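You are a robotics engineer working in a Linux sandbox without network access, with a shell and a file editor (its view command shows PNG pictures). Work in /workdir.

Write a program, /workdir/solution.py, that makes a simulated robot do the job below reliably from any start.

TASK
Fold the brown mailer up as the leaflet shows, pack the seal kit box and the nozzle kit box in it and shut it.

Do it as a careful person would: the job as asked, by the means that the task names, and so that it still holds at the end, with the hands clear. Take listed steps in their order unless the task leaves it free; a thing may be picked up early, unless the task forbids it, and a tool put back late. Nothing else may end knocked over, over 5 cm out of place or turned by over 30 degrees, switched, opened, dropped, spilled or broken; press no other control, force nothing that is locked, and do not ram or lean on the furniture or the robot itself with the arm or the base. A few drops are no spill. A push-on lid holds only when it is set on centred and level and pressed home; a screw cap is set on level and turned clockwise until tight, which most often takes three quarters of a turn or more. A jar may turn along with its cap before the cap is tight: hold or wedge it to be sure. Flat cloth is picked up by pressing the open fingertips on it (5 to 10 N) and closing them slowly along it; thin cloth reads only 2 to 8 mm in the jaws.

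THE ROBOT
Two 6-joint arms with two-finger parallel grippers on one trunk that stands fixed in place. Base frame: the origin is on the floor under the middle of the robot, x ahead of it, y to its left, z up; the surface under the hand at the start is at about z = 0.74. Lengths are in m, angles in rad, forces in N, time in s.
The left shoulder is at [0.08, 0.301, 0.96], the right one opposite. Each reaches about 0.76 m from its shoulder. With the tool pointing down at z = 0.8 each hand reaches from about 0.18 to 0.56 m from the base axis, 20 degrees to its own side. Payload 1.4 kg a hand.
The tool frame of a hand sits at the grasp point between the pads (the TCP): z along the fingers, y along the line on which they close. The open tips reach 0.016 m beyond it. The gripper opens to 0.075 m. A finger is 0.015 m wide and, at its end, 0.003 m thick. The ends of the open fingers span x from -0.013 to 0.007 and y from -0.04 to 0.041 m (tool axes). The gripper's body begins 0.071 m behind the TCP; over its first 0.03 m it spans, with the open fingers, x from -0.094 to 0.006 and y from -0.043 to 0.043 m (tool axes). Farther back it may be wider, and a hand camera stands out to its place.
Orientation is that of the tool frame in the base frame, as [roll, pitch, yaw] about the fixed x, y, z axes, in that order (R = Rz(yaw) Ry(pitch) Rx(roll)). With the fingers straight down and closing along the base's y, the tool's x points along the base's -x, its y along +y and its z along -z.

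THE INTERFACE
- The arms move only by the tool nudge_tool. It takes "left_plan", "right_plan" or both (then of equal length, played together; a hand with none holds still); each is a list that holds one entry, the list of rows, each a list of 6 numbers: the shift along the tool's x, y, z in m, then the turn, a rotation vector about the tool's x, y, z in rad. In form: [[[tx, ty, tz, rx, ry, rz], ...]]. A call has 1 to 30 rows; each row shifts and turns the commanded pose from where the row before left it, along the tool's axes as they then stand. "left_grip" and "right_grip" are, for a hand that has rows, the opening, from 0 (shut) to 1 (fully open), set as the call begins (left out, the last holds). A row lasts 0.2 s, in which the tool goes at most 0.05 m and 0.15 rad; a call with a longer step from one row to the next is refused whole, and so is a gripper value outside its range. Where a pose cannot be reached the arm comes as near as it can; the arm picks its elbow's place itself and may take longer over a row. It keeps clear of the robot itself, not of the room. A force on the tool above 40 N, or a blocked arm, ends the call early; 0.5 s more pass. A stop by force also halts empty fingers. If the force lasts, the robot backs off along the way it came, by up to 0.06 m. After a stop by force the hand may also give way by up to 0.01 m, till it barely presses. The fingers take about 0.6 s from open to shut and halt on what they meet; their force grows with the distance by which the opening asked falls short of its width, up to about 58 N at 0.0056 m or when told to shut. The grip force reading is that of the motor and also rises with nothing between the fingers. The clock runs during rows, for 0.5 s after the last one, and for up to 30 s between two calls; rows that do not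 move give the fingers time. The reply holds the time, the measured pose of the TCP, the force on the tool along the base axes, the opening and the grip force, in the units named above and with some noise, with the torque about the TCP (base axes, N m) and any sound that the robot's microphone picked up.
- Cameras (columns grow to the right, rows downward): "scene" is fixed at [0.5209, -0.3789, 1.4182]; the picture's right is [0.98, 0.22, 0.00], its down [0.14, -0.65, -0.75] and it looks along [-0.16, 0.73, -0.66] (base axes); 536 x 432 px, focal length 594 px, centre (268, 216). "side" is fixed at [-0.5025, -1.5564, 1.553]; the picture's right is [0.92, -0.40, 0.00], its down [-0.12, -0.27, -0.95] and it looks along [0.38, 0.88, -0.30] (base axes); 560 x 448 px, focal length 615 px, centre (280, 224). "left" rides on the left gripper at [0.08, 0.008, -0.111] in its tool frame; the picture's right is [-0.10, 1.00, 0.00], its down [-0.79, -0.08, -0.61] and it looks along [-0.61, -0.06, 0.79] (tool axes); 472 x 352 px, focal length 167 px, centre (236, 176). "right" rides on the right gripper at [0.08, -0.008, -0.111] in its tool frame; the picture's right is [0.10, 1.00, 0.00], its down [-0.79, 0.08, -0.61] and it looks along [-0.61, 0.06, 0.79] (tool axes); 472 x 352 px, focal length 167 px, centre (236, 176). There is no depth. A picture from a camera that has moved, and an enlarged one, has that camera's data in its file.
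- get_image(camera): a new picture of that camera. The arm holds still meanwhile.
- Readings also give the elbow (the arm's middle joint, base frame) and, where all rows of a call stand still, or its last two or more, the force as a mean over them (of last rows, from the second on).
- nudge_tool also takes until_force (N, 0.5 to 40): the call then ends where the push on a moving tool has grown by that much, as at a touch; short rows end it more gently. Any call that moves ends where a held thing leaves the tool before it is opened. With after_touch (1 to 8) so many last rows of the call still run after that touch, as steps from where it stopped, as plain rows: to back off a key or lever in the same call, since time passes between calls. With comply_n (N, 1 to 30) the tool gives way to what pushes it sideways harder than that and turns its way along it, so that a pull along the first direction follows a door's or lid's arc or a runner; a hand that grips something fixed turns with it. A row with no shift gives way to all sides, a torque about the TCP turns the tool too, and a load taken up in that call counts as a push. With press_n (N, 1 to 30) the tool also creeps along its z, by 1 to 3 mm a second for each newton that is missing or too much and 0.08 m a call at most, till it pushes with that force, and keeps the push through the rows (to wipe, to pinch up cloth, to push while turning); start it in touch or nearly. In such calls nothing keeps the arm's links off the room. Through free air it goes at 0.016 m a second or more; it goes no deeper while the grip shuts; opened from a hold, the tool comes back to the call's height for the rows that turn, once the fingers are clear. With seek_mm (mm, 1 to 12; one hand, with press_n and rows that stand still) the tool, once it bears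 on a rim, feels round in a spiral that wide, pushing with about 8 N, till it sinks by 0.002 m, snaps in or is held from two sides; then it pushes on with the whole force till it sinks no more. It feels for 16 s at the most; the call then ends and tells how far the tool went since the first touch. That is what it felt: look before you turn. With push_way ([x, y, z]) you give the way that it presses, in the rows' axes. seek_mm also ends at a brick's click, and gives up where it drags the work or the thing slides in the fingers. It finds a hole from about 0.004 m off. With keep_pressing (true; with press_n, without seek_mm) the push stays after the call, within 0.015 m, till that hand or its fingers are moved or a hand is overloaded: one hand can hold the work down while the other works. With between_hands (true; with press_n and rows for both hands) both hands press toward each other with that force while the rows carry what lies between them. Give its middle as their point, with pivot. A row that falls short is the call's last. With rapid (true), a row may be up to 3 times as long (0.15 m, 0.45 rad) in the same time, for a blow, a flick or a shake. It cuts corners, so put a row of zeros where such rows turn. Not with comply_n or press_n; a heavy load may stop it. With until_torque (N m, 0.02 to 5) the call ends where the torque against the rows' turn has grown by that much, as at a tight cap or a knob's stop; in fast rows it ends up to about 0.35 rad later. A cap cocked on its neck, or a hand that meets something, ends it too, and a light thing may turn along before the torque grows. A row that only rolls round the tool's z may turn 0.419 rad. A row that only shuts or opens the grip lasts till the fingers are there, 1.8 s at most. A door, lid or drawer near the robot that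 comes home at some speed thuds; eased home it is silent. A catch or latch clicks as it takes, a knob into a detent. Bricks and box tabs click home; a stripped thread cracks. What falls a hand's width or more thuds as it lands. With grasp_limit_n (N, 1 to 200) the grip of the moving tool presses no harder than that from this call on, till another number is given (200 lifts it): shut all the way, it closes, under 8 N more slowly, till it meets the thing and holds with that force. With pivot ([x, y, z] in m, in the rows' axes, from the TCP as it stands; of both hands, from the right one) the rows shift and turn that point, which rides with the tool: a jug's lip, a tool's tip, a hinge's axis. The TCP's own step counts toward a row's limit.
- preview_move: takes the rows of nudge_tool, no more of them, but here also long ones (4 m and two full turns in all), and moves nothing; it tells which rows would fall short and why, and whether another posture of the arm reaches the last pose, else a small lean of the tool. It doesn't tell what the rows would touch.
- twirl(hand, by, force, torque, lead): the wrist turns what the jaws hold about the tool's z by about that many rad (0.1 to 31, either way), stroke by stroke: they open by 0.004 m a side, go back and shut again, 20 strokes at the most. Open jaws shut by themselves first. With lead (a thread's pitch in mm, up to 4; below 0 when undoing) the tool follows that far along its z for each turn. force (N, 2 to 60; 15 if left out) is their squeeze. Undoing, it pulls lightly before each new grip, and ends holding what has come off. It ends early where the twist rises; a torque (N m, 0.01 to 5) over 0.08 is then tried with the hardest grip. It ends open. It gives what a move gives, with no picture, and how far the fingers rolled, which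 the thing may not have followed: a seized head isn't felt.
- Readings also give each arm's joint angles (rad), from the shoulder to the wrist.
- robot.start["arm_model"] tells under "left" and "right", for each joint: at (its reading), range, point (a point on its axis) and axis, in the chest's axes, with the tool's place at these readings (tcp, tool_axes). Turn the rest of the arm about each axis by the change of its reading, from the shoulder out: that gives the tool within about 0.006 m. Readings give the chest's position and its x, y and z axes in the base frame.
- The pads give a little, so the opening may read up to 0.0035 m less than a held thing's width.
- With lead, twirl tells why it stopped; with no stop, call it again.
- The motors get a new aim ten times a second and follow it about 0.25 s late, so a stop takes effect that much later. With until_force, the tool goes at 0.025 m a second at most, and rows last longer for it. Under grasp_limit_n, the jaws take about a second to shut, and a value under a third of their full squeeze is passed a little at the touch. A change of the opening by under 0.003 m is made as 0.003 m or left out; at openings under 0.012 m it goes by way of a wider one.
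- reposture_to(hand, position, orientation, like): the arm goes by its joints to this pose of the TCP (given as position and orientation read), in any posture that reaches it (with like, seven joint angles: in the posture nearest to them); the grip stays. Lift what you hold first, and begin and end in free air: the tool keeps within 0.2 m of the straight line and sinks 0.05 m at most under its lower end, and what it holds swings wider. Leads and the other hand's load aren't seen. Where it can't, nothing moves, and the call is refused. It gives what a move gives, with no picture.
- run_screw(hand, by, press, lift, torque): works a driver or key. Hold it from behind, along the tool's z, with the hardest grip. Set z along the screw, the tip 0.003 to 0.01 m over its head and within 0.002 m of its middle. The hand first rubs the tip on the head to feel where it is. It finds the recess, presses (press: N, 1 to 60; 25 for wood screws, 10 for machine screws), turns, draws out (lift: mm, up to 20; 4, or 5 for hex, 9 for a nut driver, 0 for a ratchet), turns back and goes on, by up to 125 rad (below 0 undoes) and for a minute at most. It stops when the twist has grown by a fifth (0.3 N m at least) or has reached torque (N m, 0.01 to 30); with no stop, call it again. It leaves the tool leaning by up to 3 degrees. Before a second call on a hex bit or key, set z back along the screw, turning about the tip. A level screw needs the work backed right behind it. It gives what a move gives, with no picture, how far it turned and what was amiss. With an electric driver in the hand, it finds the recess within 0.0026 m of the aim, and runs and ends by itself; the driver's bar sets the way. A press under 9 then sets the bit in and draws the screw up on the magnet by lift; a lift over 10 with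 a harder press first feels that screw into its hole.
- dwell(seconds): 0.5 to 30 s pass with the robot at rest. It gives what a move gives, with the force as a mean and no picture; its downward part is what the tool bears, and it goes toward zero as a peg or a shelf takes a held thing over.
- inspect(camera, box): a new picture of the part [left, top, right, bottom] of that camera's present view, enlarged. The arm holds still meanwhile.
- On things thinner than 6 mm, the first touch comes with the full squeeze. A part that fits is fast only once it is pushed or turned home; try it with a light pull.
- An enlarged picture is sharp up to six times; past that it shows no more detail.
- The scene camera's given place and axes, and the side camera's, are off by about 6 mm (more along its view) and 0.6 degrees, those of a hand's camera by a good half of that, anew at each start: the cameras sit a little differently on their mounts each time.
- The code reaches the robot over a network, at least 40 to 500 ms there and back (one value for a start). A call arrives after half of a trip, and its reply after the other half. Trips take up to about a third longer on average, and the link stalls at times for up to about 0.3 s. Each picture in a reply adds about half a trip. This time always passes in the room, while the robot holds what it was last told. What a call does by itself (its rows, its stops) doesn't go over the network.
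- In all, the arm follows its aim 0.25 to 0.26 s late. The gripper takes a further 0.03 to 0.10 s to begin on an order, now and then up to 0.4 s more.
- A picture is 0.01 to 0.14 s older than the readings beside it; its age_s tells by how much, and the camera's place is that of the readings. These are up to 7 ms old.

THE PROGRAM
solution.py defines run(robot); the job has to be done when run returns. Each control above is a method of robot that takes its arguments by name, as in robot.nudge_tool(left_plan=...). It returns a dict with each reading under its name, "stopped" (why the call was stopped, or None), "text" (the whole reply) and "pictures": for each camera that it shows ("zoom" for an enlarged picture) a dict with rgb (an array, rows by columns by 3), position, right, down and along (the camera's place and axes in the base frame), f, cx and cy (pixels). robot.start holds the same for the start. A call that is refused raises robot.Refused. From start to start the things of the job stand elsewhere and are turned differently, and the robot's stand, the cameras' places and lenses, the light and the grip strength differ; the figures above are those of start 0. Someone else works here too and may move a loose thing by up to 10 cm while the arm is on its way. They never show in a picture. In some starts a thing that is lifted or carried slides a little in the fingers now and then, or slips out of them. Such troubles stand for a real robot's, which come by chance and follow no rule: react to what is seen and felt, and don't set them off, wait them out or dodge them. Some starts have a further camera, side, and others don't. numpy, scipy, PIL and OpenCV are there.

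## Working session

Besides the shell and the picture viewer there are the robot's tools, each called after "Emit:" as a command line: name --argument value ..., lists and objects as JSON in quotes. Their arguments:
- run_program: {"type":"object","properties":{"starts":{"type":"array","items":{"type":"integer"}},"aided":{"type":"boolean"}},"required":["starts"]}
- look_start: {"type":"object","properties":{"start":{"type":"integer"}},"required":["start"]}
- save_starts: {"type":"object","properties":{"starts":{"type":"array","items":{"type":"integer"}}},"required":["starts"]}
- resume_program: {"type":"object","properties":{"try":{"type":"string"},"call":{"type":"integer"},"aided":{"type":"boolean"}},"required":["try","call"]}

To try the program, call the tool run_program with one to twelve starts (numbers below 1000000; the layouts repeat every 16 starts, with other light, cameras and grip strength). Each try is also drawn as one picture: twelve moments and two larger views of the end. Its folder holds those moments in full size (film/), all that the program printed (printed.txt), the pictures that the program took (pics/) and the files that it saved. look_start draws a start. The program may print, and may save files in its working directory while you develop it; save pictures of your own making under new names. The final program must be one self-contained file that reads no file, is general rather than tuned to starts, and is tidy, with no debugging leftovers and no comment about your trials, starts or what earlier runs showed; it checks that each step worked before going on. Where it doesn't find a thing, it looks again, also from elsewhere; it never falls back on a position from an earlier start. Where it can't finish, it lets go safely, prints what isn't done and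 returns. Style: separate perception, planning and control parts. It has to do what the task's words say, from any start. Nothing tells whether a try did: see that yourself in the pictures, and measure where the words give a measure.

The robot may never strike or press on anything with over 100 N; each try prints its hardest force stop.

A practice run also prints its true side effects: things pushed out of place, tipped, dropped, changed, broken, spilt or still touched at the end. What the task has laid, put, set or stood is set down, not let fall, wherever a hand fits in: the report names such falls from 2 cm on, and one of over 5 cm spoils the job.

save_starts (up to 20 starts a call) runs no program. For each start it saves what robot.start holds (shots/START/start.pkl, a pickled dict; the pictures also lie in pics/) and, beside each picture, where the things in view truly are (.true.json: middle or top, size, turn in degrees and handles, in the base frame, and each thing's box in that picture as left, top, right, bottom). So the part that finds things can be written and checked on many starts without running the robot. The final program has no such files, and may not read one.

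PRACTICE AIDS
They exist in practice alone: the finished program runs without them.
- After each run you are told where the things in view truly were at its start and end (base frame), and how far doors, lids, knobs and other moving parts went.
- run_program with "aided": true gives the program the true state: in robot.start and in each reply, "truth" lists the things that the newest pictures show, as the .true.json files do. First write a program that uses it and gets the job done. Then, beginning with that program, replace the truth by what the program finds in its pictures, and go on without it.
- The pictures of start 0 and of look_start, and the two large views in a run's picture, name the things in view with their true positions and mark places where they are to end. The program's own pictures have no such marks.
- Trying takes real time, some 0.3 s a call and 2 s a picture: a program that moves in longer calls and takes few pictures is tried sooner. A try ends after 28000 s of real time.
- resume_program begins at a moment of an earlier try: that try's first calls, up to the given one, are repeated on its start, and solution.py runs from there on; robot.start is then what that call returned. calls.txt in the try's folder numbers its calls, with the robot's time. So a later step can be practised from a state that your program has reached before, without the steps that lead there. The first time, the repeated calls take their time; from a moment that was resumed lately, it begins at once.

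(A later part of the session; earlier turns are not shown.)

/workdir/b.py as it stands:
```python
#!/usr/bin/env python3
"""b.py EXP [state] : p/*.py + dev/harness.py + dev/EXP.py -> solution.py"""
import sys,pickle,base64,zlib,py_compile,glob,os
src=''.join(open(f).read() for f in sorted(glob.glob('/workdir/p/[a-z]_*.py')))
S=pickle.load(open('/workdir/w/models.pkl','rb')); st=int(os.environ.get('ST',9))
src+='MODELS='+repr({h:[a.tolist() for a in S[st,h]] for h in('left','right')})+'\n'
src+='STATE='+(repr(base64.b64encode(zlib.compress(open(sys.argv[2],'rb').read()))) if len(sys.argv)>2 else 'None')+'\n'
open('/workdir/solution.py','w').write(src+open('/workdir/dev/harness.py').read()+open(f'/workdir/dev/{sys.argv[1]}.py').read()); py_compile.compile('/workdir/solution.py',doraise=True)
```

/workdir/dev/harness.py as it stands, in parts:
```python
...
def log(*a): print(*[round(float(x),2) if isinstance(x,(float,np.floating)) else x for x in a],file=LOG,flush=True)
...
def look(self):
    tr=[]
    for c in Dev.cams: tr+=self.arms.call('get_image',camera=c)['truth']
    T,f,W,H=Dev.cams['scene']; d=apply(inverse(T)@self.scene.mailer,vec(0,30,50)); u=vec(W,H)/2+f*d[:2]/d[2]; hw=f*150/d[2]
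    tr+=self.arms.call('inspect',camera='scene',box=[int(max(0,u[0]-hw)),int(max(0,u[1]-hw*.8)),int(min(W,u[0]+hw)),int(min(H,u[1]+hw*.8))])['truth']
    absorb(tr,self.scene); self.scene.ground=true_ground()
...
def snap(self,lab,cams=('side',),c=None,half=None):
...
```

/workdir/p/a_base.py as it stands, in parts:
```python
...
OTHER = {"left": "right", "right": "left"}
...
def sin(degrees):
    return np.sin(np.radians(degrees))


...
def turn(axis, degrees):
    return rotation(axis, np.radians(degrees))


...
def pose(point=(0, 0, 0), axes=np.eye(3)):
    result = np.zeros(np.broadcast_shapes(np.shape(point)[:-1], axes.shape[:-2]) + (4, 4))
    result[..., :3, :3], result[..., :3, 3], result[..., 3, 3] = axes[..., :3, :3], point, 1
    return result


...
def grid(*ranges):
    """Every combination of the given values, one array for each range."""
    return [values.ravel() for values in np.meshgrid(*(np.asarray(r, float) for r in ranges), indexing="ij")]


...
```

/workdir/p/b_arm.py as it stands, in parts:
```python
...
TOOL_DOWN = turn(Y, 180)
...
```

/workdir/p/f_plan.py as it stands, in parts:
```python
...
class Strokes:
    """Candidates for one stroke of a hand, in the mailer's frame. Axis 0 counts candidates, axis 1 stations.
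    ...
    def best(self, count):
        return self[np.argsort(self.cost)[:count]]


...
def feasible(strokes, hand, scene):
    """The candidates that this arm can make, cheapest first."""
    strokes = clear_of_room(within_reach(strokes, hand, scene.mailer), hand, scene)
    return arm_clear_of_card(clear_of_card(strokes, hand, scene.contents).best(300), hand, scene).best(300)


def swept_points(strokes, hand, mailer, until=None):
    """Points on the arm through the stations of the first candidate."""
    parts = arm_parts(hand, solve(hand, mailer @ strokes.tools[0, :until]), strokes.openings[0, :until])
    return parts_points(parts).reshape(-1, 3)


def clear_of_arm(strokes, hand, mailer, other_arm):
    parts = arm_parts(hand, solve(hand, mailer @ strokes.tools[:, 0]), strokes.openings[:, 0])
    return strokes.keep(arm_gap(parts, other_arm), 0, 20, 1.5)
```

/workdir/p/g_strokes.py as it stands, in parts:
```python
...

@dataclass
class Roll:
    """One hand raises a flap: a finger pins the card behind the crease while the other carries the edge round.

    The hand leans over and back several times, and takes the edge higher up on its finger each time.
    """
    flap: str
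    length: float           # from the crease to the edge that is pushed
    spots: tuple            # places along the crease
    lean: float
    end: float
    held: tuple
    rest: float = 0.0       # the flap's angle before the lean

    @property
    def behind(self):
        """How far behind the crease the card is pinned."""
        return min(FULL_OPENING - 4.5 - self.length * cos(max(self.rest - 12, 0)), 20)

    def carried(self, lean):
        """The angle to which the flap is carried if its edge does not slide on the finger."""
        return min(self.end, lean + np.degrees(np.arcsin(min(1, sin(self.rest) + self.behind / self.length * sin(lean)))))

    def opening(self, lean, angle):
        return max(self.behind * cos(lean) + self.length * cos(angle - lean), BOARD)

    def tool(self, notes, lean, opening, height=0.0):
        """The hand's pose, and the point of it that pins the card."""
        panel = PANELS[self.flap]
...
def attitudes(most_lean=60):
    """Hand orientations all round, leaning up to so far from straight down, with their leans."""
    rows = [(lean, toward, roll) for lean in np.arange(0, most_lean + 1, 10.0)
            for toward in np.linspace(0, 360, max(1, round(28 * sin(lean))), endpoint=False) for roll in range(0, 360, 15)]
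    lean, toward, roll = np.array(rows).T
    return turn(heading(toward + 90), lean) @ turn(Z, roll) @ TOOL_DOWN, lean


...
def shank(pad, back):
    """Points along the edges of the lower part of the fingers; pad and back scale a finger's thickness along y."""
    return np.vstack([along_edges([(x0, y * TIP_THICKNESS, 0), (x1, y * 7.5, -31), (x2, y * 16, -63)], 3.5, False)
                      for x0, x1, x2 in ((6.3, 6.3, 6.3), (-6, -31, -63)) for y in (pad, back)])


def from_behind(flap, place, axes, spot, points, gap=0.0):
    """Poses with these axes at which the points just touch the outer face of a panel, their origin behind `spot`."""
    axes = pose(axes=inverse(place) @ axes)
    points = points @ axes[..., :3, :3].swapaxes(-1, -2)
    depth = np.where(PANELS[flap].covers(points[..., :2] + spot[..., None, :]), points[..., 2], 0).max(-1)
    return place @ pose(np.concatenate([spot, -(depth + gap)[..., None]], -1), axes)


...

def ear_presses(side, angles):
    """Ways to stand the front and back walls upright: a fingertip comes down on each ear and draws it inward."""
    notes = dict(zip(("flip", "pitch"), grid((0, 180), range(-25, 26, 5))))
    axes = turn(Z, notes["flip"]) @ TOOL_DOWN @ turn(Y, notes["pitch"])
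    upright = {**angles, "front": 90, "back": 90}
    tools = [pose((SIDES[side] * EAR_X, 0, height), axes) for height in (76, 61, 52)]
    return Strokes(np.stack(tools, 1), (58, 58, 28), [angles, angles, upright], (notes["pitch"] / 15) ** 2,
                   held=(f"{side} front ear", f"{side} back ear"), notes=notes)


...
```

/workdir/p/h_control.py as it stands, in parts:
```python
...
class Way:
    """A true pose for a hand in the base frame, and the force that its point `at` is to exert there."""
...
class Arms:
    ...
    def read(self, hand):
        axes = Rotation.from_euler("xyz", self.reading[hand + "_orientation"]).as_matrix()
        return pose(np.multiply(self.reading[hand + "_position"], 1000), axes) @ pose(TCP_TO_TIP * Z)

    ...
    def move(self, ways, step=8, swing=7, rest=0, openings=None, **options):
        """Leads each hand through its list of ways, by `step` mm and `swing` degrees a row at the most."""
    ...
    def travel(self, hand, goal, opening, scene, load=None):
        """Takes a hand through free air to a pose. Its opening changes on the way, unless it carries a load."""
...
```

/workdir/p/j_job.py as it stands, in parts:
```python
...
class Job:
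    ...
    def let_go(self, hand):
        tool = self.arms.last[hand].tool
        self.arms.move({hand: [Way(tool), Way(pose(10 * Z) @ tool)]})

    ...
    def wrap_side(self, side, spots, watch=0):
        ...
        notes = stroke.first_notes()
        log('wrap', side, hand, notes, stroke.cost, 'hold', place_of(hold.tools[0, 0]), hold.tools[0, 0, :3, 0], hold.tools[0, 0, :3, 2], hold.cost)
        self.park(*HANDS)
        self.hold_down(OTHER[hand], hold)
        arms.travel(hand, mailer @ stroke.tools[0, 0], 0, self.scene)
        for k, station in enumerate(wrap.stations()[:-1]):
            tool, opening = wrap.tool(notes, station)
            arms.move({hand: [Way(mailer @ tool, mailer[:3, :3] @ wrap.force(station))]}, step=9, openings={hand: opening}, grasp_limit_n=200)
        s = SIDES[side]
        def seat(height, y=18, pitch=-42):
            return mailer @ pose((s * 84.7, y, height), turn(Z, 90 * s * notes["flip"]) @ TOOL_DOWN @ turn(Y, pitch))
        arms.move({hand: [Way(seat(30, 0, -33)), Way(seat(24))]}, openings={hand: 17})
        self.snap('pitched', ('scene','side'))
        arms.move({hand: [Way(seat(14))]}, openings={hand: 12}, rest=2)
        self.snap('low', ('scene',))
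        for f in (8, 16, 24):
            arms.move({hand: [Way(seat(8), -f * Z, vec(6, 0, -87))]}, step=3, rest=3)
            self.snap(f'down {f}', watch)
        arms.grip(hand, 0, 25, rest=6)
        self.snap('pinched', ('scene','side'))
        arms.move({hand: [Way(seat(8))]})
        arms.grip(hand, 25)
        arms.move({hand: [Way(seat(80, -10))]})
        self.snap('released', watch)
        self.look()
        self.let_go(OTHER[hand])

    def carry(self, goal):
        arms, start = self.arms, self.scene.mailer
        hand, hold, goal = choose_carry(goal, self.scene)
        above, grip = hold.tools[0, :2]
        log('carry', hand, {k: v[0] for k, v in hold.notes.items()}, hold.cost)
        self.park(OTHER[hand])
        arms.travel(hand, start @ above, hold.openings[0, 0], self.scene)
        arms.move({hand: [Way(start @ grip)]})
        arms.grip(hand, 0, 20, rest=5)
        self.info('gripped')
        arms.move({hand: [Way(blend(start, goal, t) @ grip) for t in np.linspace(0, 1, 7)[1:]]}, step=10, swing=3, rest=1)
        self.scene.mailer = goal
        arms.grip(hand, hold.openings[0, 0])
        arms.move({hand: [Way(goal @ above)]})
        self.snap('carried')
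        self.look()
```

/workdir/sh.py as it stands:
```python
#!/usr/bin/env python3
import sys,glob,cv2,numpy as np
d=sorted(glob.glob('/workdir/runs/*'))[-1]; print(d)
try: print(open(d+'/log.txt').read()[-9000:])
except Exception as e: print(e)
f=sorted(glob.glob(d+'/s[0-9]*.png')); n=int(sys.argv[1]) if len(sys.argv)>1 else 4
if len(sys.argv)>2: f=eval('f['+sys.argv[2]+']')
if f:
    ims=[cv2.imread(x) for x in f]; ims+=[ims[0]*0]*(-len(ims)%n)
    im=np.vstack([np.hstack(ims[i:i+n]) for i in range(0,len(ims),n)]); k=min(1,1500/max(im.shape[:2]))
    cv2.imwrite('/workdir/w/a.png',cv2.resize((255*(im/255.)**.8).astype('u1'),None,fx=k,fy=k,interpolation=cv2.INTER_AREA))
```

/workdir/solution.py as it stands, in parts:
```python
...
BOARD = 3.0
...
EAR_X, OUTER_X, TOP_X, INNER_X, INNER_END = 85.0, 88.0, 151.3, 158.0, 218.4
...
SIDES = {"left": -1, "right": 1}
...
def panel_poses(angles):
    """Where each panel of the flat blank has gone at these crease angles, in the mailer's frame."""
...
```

View /workdir/w/a.png

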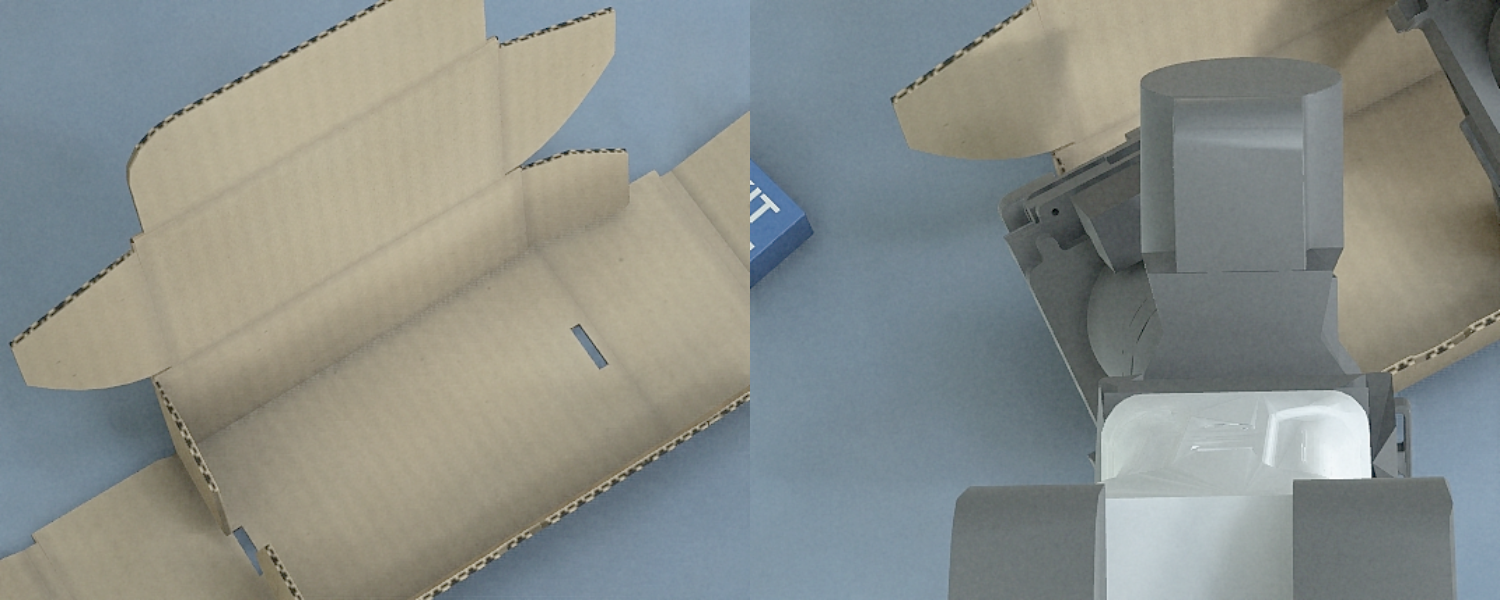

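```bash
cd /workdir && python3 - <<'E'
import cv2,glob,numpy as np
ims=[cv2.resize(cv2.imread(x),(750,600)) for x in ('runs/043_start9/pics/289_zoom.png','runs/044_start9/pics/326_zoom.png')]
cv2.imwrite('w/a.png',(255*(np.hstack(ims)/255.)**.5).astype('u1'))
E
```

```text
(no output)
```

View /workdir/w/a.png

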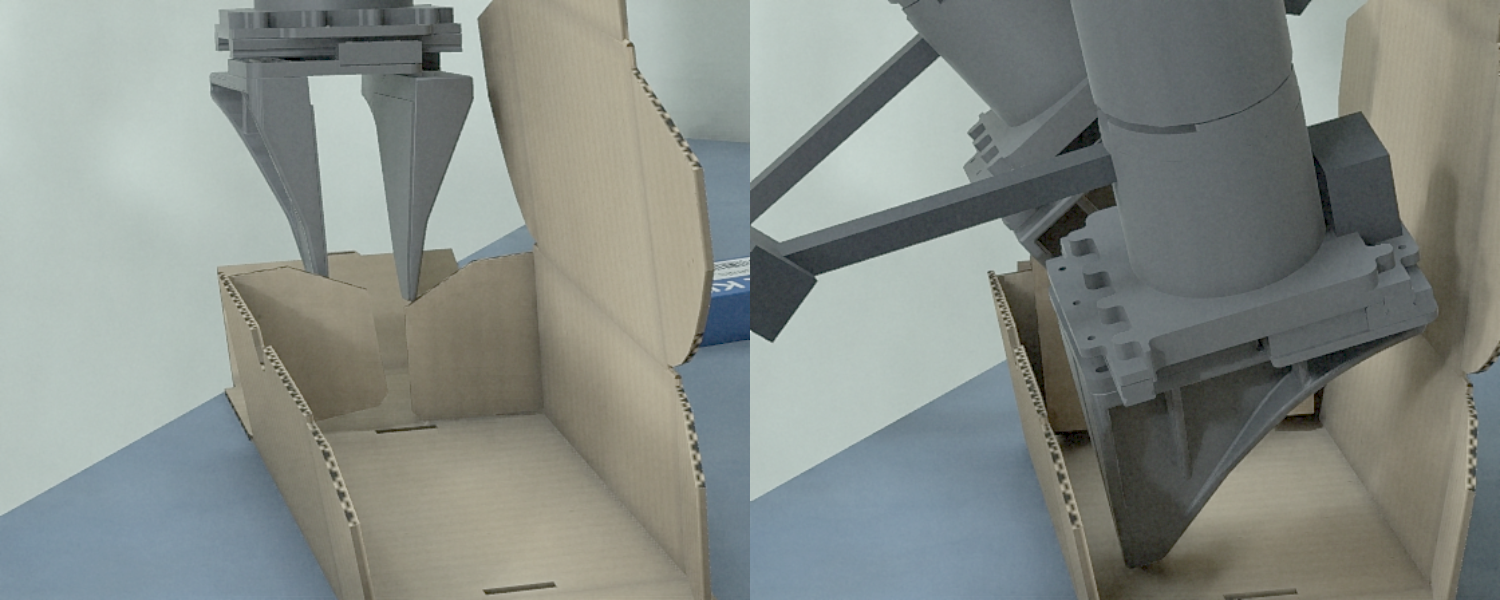

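```bash
cd /workdir && sed -i 's/def seat(height, y=18, pitch=-42)/def seat(height, y=34, pitch=-50)/; s/Way(seat(30, 0, -33)), Way(seat(24))/Way(seat(32, 5, -35)), Way(seat(32))/; s/Way(seat(14))\]}, openings={hand: 12}/Way(seat(22))]}, openings={hand: 12}/; s/Way(seat(8), -f/Way(seat(14), -f/; s/Way(seat(8))/Way(seat(14))/' p/j_job.py && ./b.py e5 runs/043_start9/stood.st && ./dry.py
```

```text
   options left 9 [0.5] 250
   options right 0 [] 0
wrap left left {'y': -12.0, 'flip': -1.0, 'pitch': -20.0} [0.5] hold [ 48.  -32.2   4.8] [-0.  -1.  -0.2] [-0.3  0.2 -0.9] [1.]
SAVED left call 299 mailer [393.1  -9.  -98. ]
took 3.42
```

Emit:
resume_program --try "runs/043_start9" --call 247 --aided true

```text
start 9: the program ran to its end; ended at 599 s after 54 calls; force stops 0; side effects: none; picture: runs/045_start9/film.png
truly, at the start (base frame, m): brown mailer middle [0.389, -0.088, 0.741], turned -99.0 degrees; seal kit box middle [0.572, 0.161, 0.75], turned -174.0 degrees; brown mailer inside top [0.393, -0.089, 0.743], turned -99.0 degrees; nozzle kit box middle [0.255, -0.316, 0.75], turned -52.0 degrees; brown mailer right wall top middle [0.365, -0.241, 0.741], turned to -0.0 degrees (shut 90.0, open 0.0); brown mailer right inner wall middle [0.36, -0.275, 0.741], turned to -0.0 degrees (shut 90.0, open 0.0); brown mailer right front ear middle [0.292, -0.182, 0.741], turned to -0.0 degrees (shut 90.0, open 0.0); brown mailer right outer wall middle [0.371, -0.207, 0.741], turned to -0.0 degrees (shut 90.0, open 0.0); brown mailer right back ear middle [0.453, -0.207, 0.741], turned to 0.0 degrees (shut 90.0, open 0.0); brown mailer front wall middle [0.308, -0.075, 0.741], turned to 0.0 degrees (shut 90.0, open 0.0); inlet valve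 middle [0.182, -0.37, 0.753], turned -135.0 degrees; inlet valve middle [0.224, -0.412, 0.753], turned -110.0 degrees; brown mailer back wall middle [0.471, -0.101, 0.741], turned to -0.0 degrees (shut 90.0, open 0.0); inlet valve middle [0.267, -0.455, 0.753], turned -85.0 degrees; brown mailer right lid wing middle [0.536, -0.213, 0.741], turned to 0.0 degrees (shut 90.0, open 0.0); brown mailer left front ear middle [0.325, 0.031, 0.741], turned to -0.0 degrees (shut 90.0, open 0.0)
truly, at the end (base frame, m): brown mailer middle [0.407, -0.019, 0.741], turned -103.0 degrees; seal kit box middle [0.572, 0.161, 0.75], turned -174.0 degrees; brown mailer inside top [0.411, -0.02, 0.743], turned -103.0 degrees; nozzle kit box middle [0.255, -0.316, 0.75], turned -52.0 degrees; inlet valve middle [0.224, -0.412, 0.753], turned -110.0 degrees; inlet valve middle [0.182, -0.37, 0.753], turned -135.0 degrees; inlet valve middle [0.267, -0.455, 0.753], turned -85.0 degrees; brown mailer right inner wall middle [0.365, -0.199, 0.757], turned to 29.1 degrees (shut 90.0, open 0.0); brown mailer right lid wing middle [0.452, -0.132, 0.853], turned to -0.6 degrees (shut 90.0, open 0.0); brown mailer right wall top middle [0.372, -0.17, 0.742], turned to 0.3 degrees (shut 90.0, open 0.0); brown mailer right front ear middle [0.327, -0.111, 0.771], turned to 0.9 degrees (shut 90.0, open 0.0); leaflet middle [0.34, -0.662, 0.873], turned -135.0 degrees; brown mailer right back ear middle [0.435, -0.136, 0.772], turned to 10.2 degrees (shut 90.0, open 0.0); brown mailer right outer wall middle [0.38, -0.136, 0.742], turned to 0.1 degrees (shut 90.0, open 0.0); brown mailer left wall top middle [0.436, 0.105, 0.795], turned to 33.5 degrees (shut 90.0, open 0.0); brown mailer left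 inner wall middle [0.43, 0.078, 0.81], turned to 71.8 degrees (shut 90.0, open 0.0)
truly, parts that move: brown mailer right wall top turns from 90 (shut) to 0 (open) degrees: -0 at the start, -0 to 0.3 on the way, 0.3 at the end; brown mailer right inner wall turns from 90 (shut) to 0 (open) degrees: -0 at the start, -0 to 29.1 on the way, 29.1 at the end; brown mailer right front ear turns from 90 (shut) to 0 (open) degrees: -0 at the start, -0 to 0.9 on the way, 0.9 at the end; brown mailer right outer wall turns from 90 (shut) to 0 (open) degrees: -0 at the start, -0 to 0.8 on the way, 0.1 at the end; brown mailer right back ear turns from 90 (shut) to 0 (open) degrees: 0 at the start, 0 to 10.3 on the way, 10.2 at the end; brown mailer front wall turns from 90 (shut) to 0 (open) degrees: 0 at the start, 0 to 80.6 on the way, 78.6 at the end; brown mailer back wall turns from 90 (shut) to 0 (open) degrees: -0 at the start, -0 to 81.1 on the way, 79.7 at the end; brown mailer right lid wing turns from 90 (shut) to 0 (open) degrees: 0 at the start, -0.6 to 0 on the way, -0.6 at the end
```

```bash
cd /workdir && ./sh.py 4 '6:8]+f[-2:' | cut -c1-200
```

```text
/workdir/runs/045_start9
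   options left 9 [0.5] 250
   options right 0 [] 0
wrap left left {'y': -12.0, 'flip': -1.0, 'pitch': -20.0} [0.5] hold [ 48.  -32.2   4.8] [-0.  -1.  -0.2] [-0.3  0.2 -0.9] [1.]
   ! 272 stopped in row 4 (left hand): the held thing left the tool; the commanded pose is now the measured one
[273] pitched L [-76.   24.9  30.3] err[ 8.7 -9.1 -1.7] F[ 1.3 -1.4  1.9] w16.5 R [ 53.6 -27.4   2.2] err[ 5.7  4.8 -2.6] F[ 0.8 -2.1 14. ] w0.0
       dM=[ 7.  11.5 -8.3] tilt=0 li=123 lo=90 lfe=90 lt=47 lbe=90 front=80 rbe=10 back=80 lw=-1
   ! 276 stopped in row 4 (left hand): the held thing left the tool; the commanded pose is now the measured one
[277] low L [-76.8  30.   26.5] err[ 7.9 -4.   4.5] F[ 1.7 -1.7  3.2] w10.3 R [ 52.9 -26.7   2. ] err[ 4.9  5.5 -2.8] F[-0.4 -1.7 14.2] w0.0
       dM=[ 8.1 16.5 -5.5] tilt=0 li=120 lo=90 lfe=90 lt=59 lbe=90 front=80 back=80 lw=-1 rbe=10
[279] down 8 L [-77.   31.6  14.6] err[ 7.7 -2.4  0.6] F[ 0.6 -1.4  9.1] w13.3 R [ 52.6 -26.4   2.2] err[ 4.6  5.8 -2.7] F[ 0.7  0.4 14. ] w0.0
       dM=[ 8.  16.5 -5.5] tilt=0 lo=90 li=118 lfe=90 lt=59 lbe=90 front=80 back=80 rbe=10 lw=-1
[281] down 16 L [-77.7  30.3  12.9] err[ 7.  -3.7 -1.1] F[ 1.3 -3.3 16.7] w13.3 R [ 52.6 -26.4   2.2] err[ 4.6  5.8 -2.7] F[-0.   0.3 12.2] w0.0
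       dM=[ 8.  16.5 -5.5] tilt=0 lo=90 li=119 lfe=90 lbe=90 lt=58 front=80 back=80 rbe=10 lw=-1
[283] down 24 L [-77.9  29.4  11.9] err[ 6.8 -4.6 -2.1] F[ 1.4 -2.7 17.7] w13.3 R [ 52.6 -26.3   2.2] err[ 4.6  5.9 -2.7] F[ 0.1  0.6 12.6] w0.0
       dM=[ 8.1 16.5 -5.5] tilt=0 lo=90 li=119 lfe=90 lbe=90 lt=58 front=80 back=80 rbe=10 lw=-1
[285] pinched L [-78.   29.5  11.8] err[ 6.7 -4.5 -2.2] F[ 1.4 -2.4 18.5] w9.2 R [ 52.6 -26.3   2.2] err[ 4.6  5.9 -2.7] F[ 0.8  0.2 13.9] w0.0
       dM=[ 8.  16.5 -5.5] tilt=0 lo=90 li=120 lfe=90 lbe=90 lt=60 front=80 back=80 rbe=10 lw=-1
[290] released L [-84.6  -6.7  79.5] err[ 0.1  3.3 -0.5] F[ 0.8  1.8 -0.9] w24.8 R [ 52.5 -26.5   2.1] err[ 4.5  5.7 -2.7] F[ 1.   0.6 13.9] w0.0
       dM=[ 7.7 16.1 -5.1] tilt=0 li=76 front=80 lfe=86 lt=35 lo=54 lbe=86 rbe=10 back=80 lw=-1
[299] side
       dM=[ 1.4 -2.8  0.9] tilt=0 ri=29 rbe=10 lt=34 li=72
SAVED left call 301 mailer [ 408.   -18.7 -103. ]
took 66.8
```

View /workdir/w/a.png

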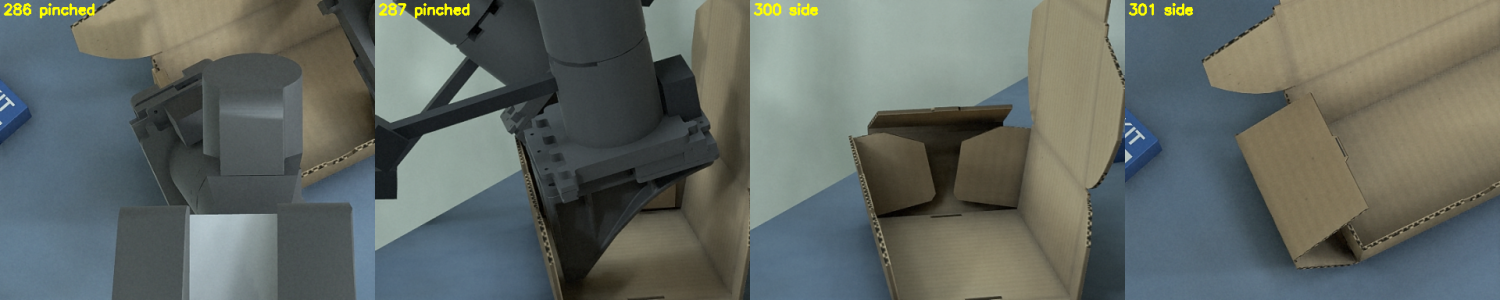

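```bash
cd /workdir && python3 - <<'E'
s=open('p/g_strokes.py').read()
b=s.index('def ear_presses(')
s=s[:b]+'''@dataclass
class Seat:
    """With a side folded shut, the far hand keeps its inner wall in while a finger pad presses the wall's top down."""
    side: str
    angles: dict
    LEAN, OPENING = 58, 32

    @property
    def state(self):
        return {**self.angles, self.side + " outer": 90, self.side + " top": 60, self.side + " inner": 120}

    def tool(self, notes, lean, opening, height):
        """The pose at which the outer fingertip touches the outer wall at this height."""
        s, flip = SIDES[self.side], notes["flip"]
        axes = turn(Y, s * lean) @ turn(Z, 90 * s * flip) @ TOOL_DOWN @ turn(Y, notes["pitch"])
        return pose((s * (OUTER_X + BOARD / 2), notes["y"], height), axes) @ pose(flip * opening / 2 * Y)

    def props(self):
        """Ways for the shut fingers to bear against the foot of the inner wall."""
        axes, lean = attitudes()
        which, y = grid(range(len(axes)), (-25, -10, 5, 20))
        flap, spot = self.side + " inner", np.stack([np.full(len(y), SIDES[self.side] * (INNER_END - 12)), y], 1)
        tools = np.stack([from_behind(flap, panel_poses(self.state)[flap], axes[which.astype(int)], spot, shank(1, -1), gap) for gap in (12, 0)], 1)
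        strokes = Strokes(tools, 0, [self.state] * 2, (lean[which.astype(int)] / 60) ** 2, held=(flap,))
        return strokes[SIDES[self.side] * tools[:, 0, 0, 2] > sin(25)]


'''+s[b:]
open('p/g_strokes.py','w').write(s)
s=open('p/j_job.py').read()
a=s.index("        s = SIDES[side]\n        def seat"); b=s.index("    def carry(")
s=s[:a]+'''        s, seat, far = SIDES[side], Seat(side, self.scene.angles), OTHER[hand]
        out = mailer[:3, :3] @ (s * X)
        arms.move({hand: [Way(mailer @ seat.tool(notes, 0, 12, 42), -3 * Z)]}, openings={hand: 12}, rest=2)
        self.snap('pinched', watch)
        tools = np.array([[seat.tool(notes, lean, seat.OPENING, 48) for lean in (0, 30, seat.LEAN)]])
        busy = swept_points(Strokes(tools, seat.OPENING, [], 0), hand, mailer)
        props = feasible(seat.props(), far, self.scene)
        prop = clear_of_arm(replace(props, tools=props.tools[:, ::-1]), far, mailer, busy).best(1)
        log('prop', len(props), prop.cost, prop.tools[0, 0])
        self.scene.angles.update(seat.state)
        self.let_go(far)
        arms.travel(far, mailer @ prop.tools[0, 1], 0, self.scene)
        arms.move({far: [Way(mailer @ prop.tools[0, 0], 4 * out - 2 * Z)], hand: [replace(arms.last[hand], force=-4 * out - 2 * Z)]}, step=4)
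        self.snap('propped', ('scene', 'side'))
        at = -notes["flip"] * seat.OPENING / 2 * Y
        arms.move({hand: [Way(mailer @ tool, -4 * out - 1 * Z, at) for tool in tools[0]]}, openings={hand: seat.OPENING}, step=5)
        self.snap('leant', watch)
        for f in (8, 14, 20):
            arms.move({hand: [Way(mailer @ seat.tool(notes, seat.LEAN, seat.OPENING, 36), -4 * out - f * Z, -at)]}, step=3, rest=3)
            self.snap(f'down {f}', watch)
        arms.move({hand: [Way(mailer @ tools[0, -1]), Way(pose(20 * Z + 10 * out) @ mailer @ tools[0, -1])], far: [Way(mailer @ prop.tools[0, 1])]})
        self.look()
        self.snap('released', watch)

'''+s[b:]
open('p/j_job.py','w').write(s)
E
./b.py e5 runs/043_start9/stood.st && ./dry.py
```

```text
   options left 9 [0.5] 250
   options right 0 [] 0
wrap left left {'y': -12.0, 'flip': -1.0, 'pitch': -20.0} [0.5] hold [ 48.  -32.2   4.8] [-0.  -1.  -0.2] [-0.3  0.2 -0.9] [1.]
ABORT ne 1417, in main
    j.wrap_side('left',[(x,y,3,(x+20)/150) for x in(30,50) for y in(-38,-20,0,20)],('scene',)); j.park(*HANDS); j.snap('side',('side','scene')); j.save('left')
    ~~~~~~~~~~~^^^^^^^^^^^^^^^^^^^^^^^^^^^^^^^^^^^^^^^^^^^^^^^^^^^^^^^^^^^^^^^^^^^^^^^^^^^^^^^
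  File "/workdir/solution.py", line 1276, in wrap_side
    log('prop', len(props), prop.cost, prop.tools[0, 0])
IndexError: index 0 is out of bounds for axis 0 with size 0

took 2.3
```

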